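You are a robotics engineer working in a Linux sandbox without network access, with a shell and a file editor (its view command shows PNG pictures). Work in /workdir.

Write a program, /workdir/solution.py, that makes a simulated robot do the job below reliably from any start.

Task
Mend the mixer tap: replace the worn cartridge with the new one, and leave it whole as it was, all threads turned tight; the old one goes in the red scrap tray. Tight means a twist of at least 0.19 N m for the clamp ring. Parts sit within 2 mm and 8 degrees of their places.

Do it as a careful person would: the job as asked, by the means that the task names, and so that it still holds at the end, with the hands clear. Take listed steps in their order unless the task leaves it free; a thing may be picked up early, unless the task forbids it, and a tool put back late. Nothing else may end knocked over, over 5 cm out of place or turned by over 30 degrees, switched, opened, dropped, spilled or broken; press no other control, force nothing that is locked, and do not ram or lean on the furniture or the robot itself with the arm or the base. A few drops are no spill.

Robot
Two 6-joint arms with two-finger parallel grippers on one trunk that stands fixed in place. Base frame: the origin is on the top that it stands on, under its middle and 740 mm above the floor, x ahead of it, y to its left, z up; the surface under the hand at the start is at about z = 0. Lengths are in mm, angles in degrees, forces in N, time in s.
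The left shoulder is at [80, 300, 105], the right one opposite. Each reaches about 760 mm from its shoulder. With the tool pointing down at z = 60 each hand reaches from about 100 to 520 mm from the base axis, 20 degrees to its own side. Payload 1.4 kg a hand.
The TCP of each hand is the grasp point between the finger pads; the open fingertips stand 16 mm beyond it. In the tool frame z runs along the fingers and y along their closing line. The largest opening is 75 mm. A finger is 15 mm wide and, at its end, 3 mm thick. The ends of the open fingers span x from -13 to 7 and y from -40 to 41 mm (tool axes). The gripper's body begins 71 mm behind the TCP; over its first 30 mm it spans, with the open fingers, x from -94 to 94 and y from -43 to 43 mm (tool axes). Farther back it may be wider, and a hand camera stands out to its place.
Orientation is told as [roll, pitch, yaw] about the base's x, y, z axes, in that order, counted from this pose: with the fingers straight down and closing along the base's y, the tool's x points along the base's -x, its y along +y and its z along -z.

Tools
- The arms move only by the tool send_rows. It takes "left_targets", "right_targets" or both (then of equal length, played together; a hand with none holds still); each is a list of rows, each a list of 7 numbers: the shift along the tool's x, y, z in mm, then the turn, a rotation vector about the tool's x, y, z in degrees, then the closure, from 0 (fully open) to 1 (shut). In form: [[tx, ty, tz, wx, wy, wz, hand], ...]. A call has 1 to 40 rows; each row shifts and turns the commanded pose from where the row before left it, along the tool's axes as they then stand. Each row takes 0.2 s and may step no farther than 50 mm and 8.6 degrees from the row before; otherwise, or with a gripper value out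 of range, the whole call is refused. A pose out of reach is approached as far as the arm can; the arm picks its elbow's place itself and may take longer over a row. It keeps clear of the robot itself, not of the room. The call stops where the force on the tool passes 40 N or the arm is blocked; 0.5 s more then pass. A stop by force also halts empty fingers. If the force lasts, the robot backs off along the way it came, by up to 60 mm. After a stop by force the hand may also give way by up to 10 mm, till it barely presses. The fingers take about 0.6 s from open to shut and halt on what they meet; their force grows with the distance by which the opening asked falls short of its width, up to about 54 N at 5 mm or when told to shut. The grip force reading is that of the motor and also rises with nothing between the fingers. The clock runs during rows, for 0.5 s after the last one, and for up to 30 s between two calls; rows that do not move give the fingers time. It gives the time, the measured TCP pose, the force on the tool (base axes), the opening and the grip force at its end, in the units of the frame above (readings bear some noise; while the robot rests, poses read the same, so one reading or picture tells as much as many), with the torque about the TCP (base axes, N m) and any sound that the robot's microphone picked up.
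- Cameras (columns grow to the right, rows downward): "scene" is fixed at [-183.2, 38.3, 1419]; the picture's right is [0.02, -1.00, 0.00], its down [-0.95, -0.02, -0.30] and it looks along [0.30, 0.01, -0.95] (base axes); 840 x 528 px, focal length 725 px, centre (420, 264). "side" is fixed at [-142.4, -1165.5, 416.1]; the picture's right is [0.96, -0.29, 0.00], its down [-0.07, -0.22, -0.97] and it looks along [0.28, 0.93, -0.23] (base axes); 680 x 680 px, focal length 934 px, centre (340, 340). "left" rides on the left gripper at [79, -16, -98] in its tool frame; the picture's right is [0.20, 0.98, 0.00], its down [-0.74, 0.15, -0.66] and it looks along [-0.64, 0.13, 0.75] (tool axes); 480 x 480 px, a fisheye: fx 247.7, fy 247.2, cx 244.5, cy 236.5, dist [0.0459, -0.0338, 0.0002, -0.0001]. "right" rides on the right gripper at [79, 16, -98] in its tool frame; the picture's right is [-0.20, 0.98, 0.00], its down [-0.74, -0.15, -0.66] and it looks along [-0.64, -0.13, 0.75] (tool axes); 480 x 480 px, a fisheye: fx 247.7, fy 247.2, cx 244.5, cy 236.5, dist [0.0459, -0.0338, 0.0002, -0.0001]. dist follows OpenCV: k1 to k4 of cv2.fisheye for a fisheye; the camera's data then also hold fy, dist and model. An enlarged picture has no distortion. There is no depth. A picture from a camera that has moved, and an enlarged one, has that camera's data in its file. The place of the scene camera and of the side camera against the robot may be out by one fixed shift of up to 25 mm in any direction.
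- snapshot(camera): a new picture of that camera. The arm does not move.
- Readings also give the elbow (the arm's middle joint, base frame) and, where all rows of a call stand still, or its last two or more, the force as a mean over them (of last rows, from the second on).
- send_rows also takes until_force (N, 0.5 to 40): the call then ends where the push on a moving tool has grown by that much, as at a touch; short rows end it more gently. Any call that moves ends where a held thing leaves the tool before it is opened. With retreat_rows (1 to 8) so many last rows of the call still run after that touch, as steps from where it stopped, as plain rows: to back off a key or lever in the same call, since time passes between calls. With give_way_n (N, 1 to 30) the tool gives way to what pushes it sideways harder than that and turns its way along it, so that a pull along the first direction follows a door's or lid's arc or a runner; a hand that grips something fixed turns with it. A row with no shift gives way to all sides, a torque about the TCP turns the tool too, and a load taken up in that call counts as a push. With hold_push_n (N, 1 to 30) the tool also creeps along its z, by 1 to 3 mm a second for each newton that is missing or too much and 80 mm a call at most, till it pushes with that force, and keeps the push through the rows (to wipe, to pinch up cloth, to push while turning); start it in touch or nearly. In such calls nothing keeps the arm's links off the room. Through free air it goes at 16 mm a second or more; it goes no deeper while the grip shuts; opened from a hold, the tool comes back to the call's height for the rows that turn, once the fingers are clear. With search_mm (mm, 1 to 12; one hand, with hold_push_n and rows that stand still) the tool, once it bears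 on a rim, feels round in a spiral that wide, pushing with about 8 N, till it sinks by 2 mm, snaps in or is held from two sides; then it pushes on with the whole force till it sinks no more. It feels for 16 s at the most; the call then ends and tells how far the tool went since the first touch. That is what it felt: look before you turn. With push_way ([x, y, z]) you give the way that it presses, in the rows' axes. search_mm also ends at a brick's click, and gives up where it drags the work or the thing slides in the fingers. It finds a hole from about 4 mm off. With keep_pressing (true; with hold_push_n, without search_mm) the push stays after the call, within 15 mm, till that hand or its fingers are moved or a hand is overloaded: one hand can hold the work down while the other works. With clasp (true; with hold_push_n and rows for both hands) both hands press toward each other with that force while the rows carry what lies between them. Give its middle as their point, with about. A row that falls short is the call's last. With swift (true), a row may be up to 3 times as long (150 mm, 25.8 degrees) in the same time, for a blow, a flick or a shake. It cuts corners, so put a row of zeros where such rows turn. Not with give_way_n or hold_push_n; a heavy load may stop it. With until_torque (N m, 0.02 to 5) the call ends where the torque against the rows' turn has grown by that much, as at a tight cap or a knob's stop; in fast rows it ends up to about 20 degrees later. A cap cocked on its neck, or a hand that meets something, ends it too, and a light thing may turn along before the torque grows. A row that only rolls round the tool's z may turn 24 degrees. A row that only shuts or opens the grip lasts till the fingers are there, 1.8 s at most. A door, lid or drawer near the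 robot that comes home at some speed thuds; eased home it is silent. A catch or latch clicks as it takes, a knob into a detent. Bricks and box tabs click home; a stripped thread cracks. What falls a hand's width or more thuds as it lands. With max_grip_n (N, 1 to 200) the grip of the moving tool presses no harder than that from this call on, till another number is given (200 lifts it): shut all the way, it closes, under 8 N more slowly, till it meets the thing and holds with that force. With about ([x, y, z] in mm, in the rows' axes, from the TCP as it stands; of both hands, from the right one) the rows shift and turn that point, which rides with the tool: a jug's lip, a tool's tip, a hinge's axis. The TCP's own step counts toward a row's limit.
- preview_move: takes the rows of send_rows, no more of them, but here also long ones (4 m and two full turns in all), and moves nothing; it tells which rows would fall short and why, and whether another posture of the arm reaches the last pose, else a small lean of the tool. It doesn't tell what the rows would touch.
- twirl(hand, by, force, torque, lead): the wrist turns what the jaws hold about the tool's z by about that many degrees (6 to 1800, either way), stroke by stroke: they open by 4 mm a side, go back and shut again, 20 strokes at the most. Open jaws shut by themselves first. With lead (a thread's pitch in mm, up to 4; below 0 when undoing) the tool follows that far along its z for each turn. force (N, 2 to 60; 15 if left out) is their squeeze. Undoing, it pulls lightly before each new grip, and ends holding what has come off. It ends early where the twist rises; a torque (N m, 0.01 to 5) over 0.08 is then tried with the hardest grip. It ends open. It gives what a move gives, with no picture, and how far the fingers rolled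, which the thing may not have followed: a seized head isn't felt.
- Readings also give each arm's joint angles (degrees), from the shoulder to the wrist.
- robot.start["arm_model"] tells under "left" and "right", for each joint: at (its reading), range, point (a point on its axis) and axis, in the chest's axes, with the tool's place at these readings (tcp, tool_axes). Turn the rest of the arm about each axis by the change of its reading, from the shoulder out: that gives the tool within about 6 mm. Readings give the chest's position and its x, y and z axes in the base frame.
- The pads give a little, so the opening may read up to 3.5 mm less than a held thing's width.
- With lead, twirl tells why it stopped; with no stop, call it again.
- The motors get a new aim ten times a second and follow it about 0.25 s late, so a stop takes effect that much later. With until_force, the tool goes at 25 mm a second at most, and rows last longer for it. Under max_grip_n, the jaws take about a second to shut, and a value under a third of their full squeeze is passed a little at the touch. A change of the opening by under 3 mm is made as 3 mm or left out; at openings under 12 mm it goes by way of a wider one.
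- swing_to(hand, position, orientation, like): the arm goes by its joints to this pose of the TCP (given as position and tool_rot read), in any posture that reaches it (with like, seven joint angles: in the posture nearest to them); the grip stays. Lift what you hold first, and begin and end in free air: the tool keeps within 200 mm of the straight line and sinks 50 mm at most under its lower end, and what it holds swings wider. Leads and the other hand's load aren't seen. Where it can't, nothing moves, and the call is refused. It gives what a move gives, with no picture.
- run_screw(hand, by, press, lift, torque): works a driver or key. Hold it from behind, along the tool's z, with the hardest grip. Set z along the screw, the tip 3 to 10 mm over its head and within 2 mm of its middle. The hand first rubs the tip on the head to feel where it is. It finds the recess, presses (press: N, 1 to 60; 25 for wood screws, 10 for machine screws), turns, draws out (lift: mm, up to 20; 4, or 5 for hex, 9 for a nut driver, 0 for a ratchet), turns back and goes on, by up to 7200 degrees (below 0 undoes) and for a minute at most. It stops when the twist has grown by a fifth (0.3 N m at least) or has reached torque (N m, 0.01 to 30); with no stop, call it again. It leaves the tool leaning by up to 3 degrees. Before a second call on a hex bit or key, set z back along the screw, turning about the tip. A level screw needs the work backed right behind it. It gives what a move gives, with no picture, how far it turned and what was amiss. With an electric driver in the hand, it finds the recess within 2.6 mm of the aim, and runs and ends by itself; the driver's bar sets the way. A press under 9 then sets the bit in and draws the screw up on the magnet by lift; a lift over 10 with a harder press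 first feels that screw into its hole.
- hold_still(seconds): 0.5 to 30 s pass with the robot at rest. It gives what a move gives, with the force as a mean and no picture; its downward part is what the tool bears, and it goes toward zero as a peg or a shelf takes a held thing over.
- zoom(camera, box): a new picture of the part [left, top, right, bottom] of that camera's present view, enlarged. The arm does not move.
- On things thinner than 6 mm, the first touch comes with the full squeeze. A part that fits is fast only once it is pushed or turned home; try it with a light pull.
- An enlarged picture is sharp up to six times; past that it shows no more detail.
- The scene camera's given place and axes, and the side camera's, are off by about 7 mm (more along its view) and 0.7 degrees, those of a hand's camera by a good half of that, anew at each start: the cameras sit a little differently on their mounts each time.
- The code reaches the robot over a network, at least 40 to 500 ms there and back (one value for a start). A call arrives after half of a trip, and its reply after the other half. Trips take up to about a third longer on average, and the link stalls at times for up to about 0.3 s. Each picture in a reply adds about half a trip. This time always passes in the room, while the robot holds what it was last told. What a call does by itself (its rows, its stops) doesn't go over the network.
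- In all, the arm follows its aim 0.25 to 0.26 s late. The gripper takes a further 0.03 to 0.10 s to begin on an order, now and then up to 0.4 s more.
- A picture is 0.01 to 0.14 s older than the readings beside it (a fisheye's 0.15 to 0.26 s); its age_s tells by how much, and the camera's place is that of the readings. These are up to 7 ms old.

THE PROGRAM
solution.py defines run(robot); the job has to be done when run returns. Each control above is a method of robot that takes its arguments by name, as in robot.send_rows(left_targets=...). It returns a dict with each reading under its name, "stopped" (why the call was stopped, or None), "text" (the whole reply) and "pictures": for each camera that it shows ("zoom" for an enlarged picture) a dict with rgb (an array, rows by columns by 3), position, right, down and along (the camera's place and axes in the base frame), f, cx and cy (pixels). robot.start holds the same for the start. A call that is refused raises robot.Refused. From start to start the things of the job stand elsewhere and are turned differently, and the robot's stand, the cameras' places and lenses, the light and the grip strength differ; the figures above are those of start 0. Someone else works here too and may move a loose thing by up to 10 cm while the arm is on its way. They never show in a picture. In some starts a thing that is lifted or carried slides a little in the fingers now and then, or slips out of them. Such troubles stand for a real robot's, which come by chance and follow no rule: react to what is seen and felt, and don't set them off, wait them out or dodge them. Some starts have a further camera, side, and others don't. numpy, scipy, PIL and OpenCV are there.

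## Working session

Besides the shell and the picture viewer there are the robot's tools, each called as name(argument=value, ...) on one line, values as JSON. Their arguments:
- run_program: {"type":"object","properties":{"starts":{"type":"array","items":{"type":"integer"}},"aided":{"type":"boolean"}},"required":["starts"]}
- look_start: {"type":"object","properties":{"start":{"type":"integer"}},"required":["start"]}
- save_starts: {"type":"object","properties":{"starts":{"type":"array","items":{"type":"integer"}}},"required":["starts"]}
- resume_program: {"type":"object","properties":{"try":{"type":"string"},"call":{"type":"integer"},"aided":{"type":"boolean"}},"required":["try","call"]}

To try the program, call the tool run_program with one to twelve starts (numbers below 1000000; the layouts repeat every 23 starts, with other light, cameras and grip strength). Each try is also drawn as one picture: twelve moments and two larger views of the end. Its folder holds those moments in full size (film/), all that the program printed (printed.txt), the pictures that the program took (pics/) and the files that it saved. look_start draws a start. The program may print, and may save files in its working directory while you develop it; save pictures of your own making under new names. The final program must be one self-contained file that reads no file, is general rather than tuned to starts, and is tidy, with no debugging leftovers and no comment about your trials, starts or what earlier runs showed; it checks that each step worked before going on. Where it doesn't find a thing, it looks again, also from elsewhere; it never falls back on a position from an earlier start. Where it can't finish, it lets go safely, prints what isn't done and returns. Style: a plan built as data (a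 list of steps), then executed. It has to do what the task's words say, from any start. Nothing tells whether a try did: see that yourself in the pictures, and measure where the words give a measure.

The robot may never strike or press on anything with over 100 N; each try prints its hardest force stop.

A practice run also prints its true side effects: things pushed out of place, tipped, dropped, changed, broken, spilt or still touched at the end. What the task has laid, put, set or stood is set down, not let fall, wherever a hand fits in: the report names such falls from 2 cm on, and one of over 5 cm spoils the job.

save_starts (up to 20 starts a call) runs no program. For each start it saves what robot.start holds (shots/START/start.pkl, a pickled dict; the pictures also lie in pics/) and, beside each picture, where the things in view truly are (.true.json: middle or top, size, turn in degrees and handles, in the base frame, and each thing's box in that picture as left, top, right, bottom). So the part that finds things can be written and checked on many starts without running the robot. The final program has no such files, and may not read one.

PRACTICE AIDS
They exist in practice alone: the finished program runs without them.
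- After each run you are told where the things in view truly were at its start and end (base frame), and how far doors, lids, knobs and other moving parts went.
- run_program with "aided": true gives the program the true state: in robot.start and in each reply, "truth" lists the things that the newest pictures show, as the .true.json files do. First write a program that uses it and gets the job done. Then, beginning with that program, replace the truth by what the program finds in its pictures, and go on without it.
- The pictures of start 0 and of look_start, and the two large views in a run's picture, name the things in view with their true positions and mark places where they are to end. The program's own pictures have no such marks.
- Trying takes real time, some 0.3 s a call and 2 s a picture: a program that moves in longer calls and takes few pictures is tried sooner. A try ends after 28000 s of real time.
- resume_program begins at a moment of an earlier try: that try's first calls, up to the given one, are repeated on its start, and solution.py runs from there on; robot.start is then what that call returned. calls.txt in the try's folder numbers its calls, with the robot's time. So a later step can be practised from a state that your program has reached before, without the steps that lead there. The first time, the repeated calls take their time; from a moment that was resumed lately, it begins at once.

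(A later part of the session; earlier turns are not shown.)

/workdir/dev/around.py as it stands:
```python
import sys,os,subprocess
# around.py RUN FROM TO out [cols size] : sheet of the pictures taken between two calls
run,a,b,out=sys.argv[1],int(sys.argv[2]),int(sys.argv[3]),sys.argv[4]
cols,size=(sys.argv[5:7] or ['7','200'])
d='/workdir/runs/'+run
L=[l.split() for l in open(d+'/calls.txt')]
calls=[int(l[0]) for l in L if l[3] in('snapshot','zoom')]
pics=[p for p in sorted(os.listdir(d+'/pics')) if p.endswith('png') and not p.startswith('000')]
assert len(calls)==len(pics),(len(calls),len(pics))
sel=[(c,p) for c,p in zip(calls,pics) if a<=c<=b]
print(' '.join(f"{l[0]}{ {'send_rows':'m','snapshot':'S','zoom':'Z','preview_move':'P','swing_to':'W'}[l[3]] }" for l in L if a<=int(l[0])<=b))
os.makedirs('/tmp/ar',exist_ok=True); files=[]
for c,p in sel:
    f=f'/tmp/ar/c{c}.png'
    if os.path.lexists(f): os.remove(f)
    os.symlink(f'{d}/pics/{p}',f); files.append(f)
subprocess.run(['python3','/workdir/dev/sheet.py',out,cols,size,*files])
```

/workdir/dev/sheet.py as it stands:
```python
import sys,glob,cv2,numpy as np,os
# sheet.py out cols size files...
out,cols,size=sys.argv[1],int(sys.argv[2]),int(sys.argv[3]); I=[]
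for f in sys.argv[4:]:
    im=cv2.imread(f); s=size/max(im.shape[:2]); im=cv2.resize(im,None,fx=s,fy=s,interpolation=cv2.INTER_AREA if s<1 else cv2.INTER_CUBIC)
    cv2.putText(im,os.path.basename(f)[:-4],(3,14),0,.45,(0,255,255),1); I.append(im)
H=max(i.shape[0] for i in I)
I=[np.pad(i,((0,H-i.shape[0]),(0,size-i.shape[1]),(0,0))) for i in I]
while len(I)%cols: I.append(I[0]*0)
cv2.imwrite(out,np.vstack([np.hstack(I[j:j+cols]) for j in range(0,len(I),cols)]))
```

View /workdir/v/bA.png

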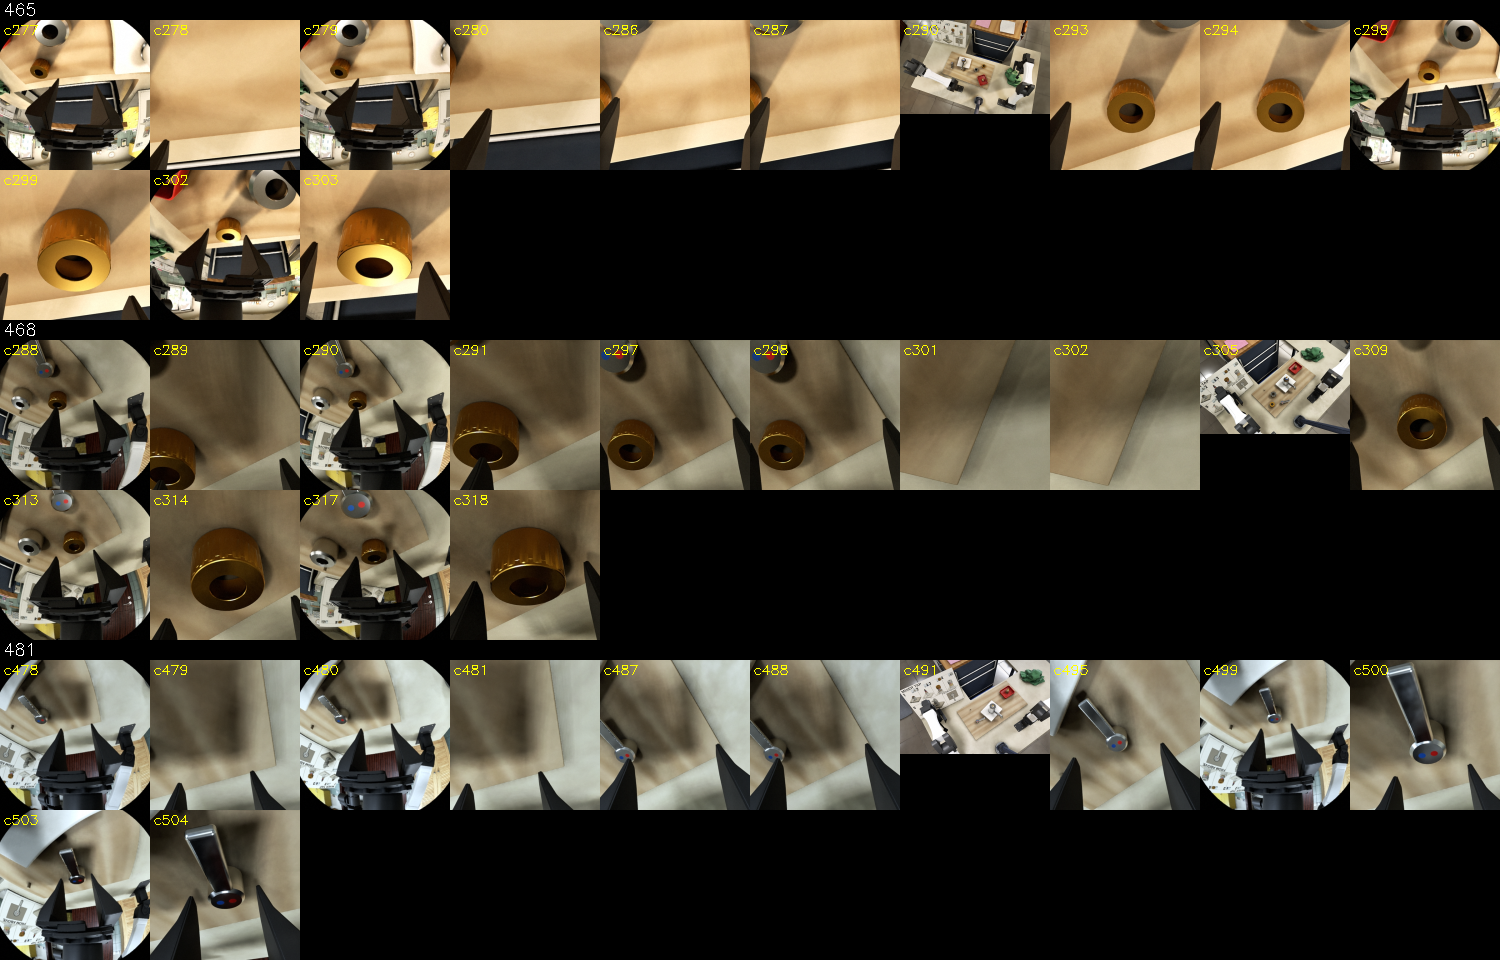

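View /workdir/v/bB.png

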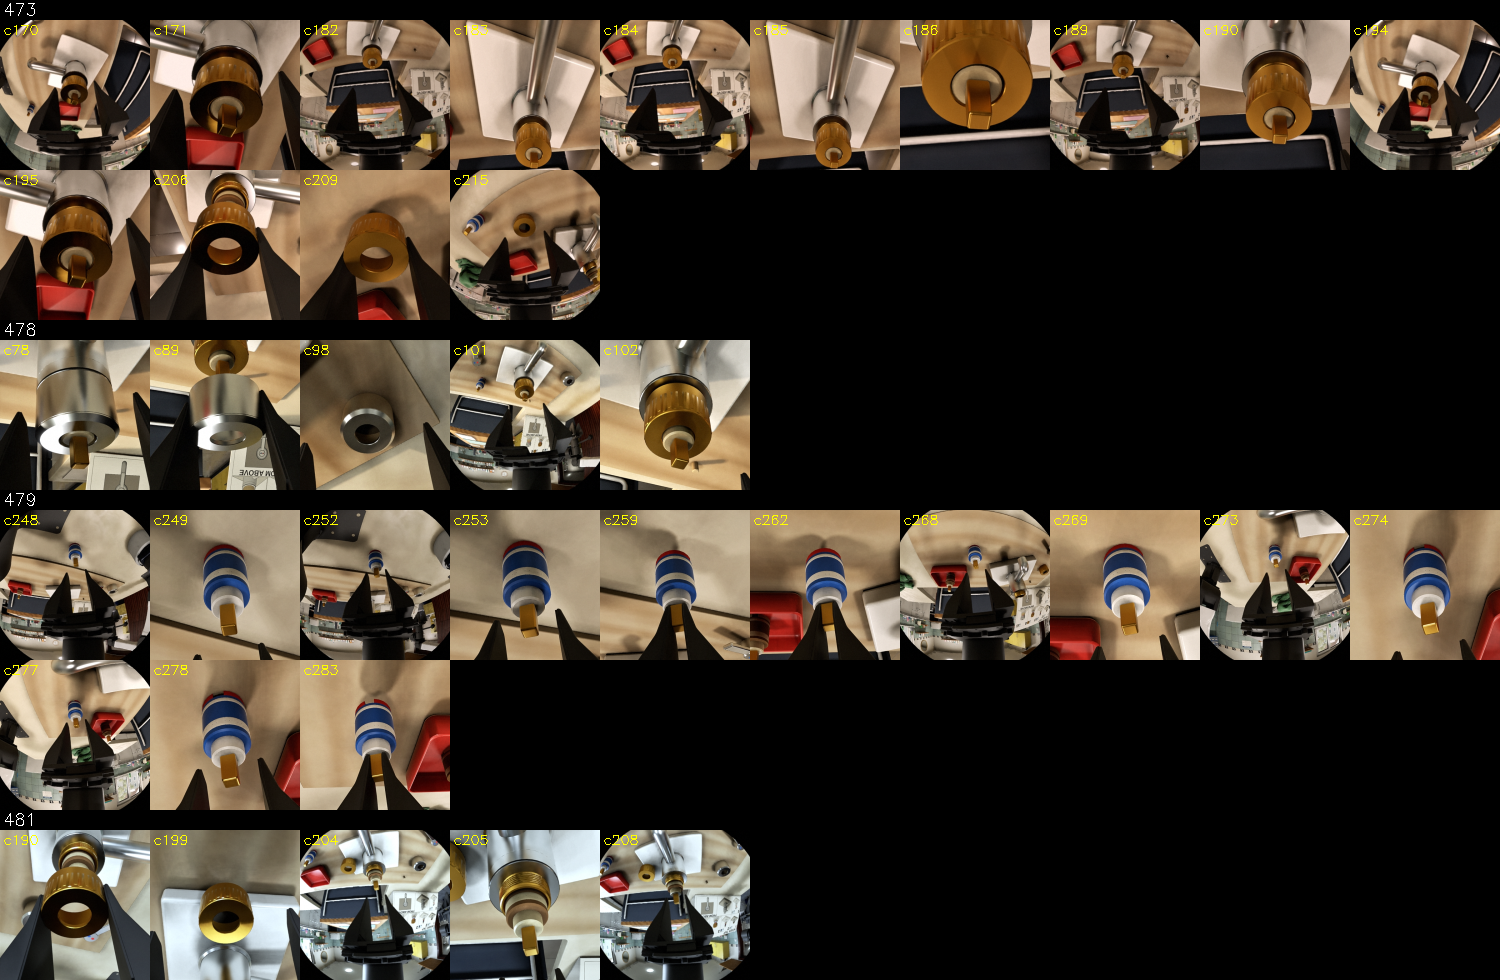

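```bash
cd /workdir && python3 dev/around.py 051_start482 400 426 /tmp/x.png; sed -n 404,422p runs/051_start482/calls.txt; python3 dev/around.py 051_start478 380 405 /tmp/x.png; sed -n 386,401p runs/051_start478/calls.txt
cat > dev/twist_probe.py <<'E'
import numpy as np
from scipy.spatial.transform import Rotation

def run(robot):
    side, r = "right", robot.start
    DOWN = np.diag([-1.0, 1.0, -1.0])
    def R(r): return Rotation.from_euler("xyz", r[f"{side}_tool_rot"], degrees=True).as_matrix() @ DOWN
    R0 = R(r)
    print("start: width", r[f"{side}_grip_width"], "Tz", r[f"{side}_wrist_torque"][2], "rot", r[f"{side}_tool_rot"])
    axis = -np.array([0, 0, 1.0]) if abs(R0[2, 2]) > 0.99 else R0.T @ np.array([0, 0, 1.0])
    out = []
    for k in range(30):
        step = 1.5 if k < 14 else 4.0
        rows = [[0, 0, 0, *(float(v) for v in axis * step), 1]] + [[0, 0, 0, 0, 0, 0, 1]] * 2
        r = robot.send_rows(**{f"{side}_targets": rows}, about=[-2.7, 0.9, 6.3])
        turned = Rotation.from_matrix(R(r) @ R0.T).as_rotvec(degrees=True)[2]
        out.append(f"{turned:.0f}:{-r[f'{side}_wrist_torque'][2]:.2f}")
    print("undone deg : N m ", " ".join(out))
E
cp dev/twist_probe.py solution.py
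```

```text
400m 401m 402m 403m 404m 405S 406Z 407m 408m 409m 410m 411m 412m 413m 414m 415m 416m 417m 418m 419m 420m 421W 422m 423S 424Z 425m 426P
404 736.8 s send_rows
405 736.8 s snapshot
406 737.1 s zoom
407 739.9 s send_rows
408 742.3 s send_rows
409 744.7 s send_rows
410 746.1 s send_rows
411 750.3 s send_rows
412 751.3 s send_rows
413 752.3 s send_rows
414 753.2 s send_rows
415 754.2 s send_rows
416 755.2 s send_rows
417 756.2 s send_rows
418 757.2 s send_rows
419 758.2 s send_rows
420 759.6 s send_rows
421 760.4 s swing_to
422 762.0 s send_rows
380S 381Z 382m 383m 384m 385m 386m 387S 388Z 389m 390m 391m 392m 393m 394m 395m 396m 397m 398m 399m 400W 401m 402S 403Z 404m 405P
386 729.6 s send_rows
387 729.7 s snapshot
388 730.1 s zoom
389 732.8 s send_rows
390 734.3 s send_rows
391 737.7 s send_rows
392 738.8 s send_rows
393 739.8 s send_rows
394 740.9 s send_rows
395 741.9 s send_rows
396 743.0 s send_rows
397 744.0 s send_rows
398 745.1 s send_rows
399 746.5 s send_rows
400 747.4 s swing_to
401 749.0 s send_rows
```

resume_program(try="051_start482", call=419, aided=true)

```text
start 482: the program ran to its end; ended at 794 s after 30 calls; force stops 0; side effects: mt ring is still touched; picture: runs/052_start482/film.png
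truly, at the start (base frame, mm): mixer tap body middle [280.0, -106.0, 58.0], turned -105.0 degrees; new cartridge middle [290.0, -327.0, 38.0], turned 131.0 degrees; dome cover middle [307.0, -112.0, 113.0], turned -105.0 degrees; tap lever middle [280.0, -106.0, 146.0], turned -105.0 degrees; scrap top [370.0, -346.0, 12.0], turned -89.0 degrees; red scrap tray middle [370.0, -346.0, 22.0], turned -89.0 degrees; mixer tap board middle [325.0, -152.0, 12.0], turned -89.0 degrees; mixer tap leaflet middle [638.0, 212.0, 133.0], turned -85.0 degrees; green t-shirt middle [361.0, -652.0, 32.0], its own corners (two of the hem, then the upper outer ends) [[365.0, -731.0, 1.0], [357.0, -659.0, 1.0], [459.0, -603.0, 1.0], [284.0, -707.0, 1.0]], the middle of its top edge [383.0, -568.0, 5.0], 20% lying open
truly, at the end (base frame, mm): mixer tap body middle [281.0, -105.0, 58.0], turned -105.0 degrees; new cartridge middle [308.0, -112.0, 116.0], turned -105.0 degrees; clamp ring middle [308.0, -112.0, 111.0], turned -91.0 degrees; dome cover middle [217.0, 69.0, 25.0], turned -68.0 degrees; tap lever middle [223.0, -250.0, 23.0], turned -43.0 degrees; worn cartridge middle [377.0, -348.0, 42.0], turned 166.0 degrees; scrap top [373.0, -347.0, 12.0], turned -89.0 degrees; mixer tap board middle [326.0, -152.0, 12.0], turned -89.0 degrees; mixer tap leaflet middle [638.0, 212.0, 133.0], turned -85.0 degrees; red scrap tray middle [373.0, -347.0, 22.0], turned -89.0 degrees
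truly, parts that move: fold-out airer turns from 0 (shut) to 90 (open) degrees: 0 at the start, 0 to 0 on the way, 0 at the end
start: width 42.7 Tz 0.27 rot [-1.6, 1.7, 14.1]
undone deg : N m  0:-0.20 0:-0.05 1:0.14 1:0.26 2:0.38 3:0.39 4:0.38 6:0.38 7:0.37 9:0.38 11:0.32 12:0.36 14:0.25 16:0.24 20:0.19 24:0.09 29:0.10 33:0.09 37:0.05 41:0.08 45:0.04 49:0.11 53:0.04 57:0.04 61:0.07 65:0.07 69:0.07 73:0.06 77:0.08 81:0.08
```

resume_program(try="051_start478", call=398, aided=true)

```text
start 478: the program ran to its end; ended at 782 s after 30 calls; force stops 0; side effects: mt ring is still touched; picture: runs/053_start478/film.png
truly, at the start (base frame, mm): mixer tap body middle [247.0, -138.0, 58.0], turned -88.0 degrees; new cartridge middle [364.0, -263.0, 38.0], turned -110.0 degrees; dome cover middle [275.0, -137.0, 113.0], turned -88.0 degrees; tap lever middle [247.0, -138.0, 146.0], turned -88.0 degrees; scrap top [204.0, -432.0, 12.0], turned 158.0 degrees; mixer tap board middle [311.0, -210.0, 12.0], turned -91.0 degrees; red scrap tray middle [204.0, -432.0, 22.0], turned 158.0 degrees; mixer tap leaflet middle [651.0, 217.0, 133.0], turned -90.0 degrees; green t-shirt middle [361.0, -652.0, 32.0], its own corners (two of the hem, then the upper outer ends) [[365.0, -731.0, 1.0], [357.0, -659.0, 1.0], [459.0, -603.0, 1.0], [284.0, -707.0, 1.0]], the middle of its top edge [383.0, -568.0, 5.0], 20% lying open
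truly, at the end (base frame, mm): mixer tap body middle [249.0, -139.0, 58.0], turned -88.0 degrees; new cartridge middle [276.0, -138.0, 116.0], turned -88.0 degrees; clamp ring middle [276.0, -138.0, 111.0], turned -73.0 degrees; dome cover middle [224.0, 21.0, 25.0], turned -68.0 degrees; tap lever middle [255.0, -293.0, 23.0], turned -75.0 degrees; scrap top [206.0, -433.0, 12.0], turned 158.0 degrees; mixer tap board middle [312.0, -210.0, 12.0], turned -91.0 degrees; mixer tap leaflet middle [651.0, 217.0, 133.0], turned -90.0 degrees; red scrap tray middle [206.0, -433.0, 22.0], turned 158.0 degrees
start: width 42.3 Tz 0.18 rot [-1.4, -0.4, 9.8]
undone deg : N m  0:-0.02 1:0.13 1:0.27 2:0.36 3:0.38 5:0.36 6:0.35 8:0.35 10:0.30 11:0.27 13:0.31 15:0.28 16:0.25 18:0.24 22:0.15 27:0.14 31:0.09 35:0.04 39:0.07 43:0.07 47:0.05 51:0.06 55:0.09 59:0.08 63:0.06 66:0.05 71:0.13 74:0.12 78:0.04 83:0.09
```

```bash
cd /workdir && cp final_050.py solution.py && md5sum solution.py runs/050_start460/solution.py runs/051_start488/solution.py && python3 -m py_compile solution.py && grep -cE '# DEV|open\(|pickle|truth' solution.py; tail -12 solution.py
```

```text
5f431c66256d273e951ef63db468e339  solution.py
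5f431c66256d273e951ef63db468e339  runs/050_start460/solution.py
5f431c66256d273e951ef63db468e339  runs/051_start488/solution.py
0


def run(robot):
    job = Job(robot)
    for number, (what, step, *names) in enumerate(PLAN):
        trouble = job.attempt(step, *(job.parts[name] for name in names))
        if trouble:
            job.let_go()
            print(f"Could not {what}: {trouble}.")
            print("Not done: " + "; ".join(entry[0] for entry in PLAN[number:]) + ".")
            return
    print("The tap is mended and the worn cartridge is in the scrap tray.")
```

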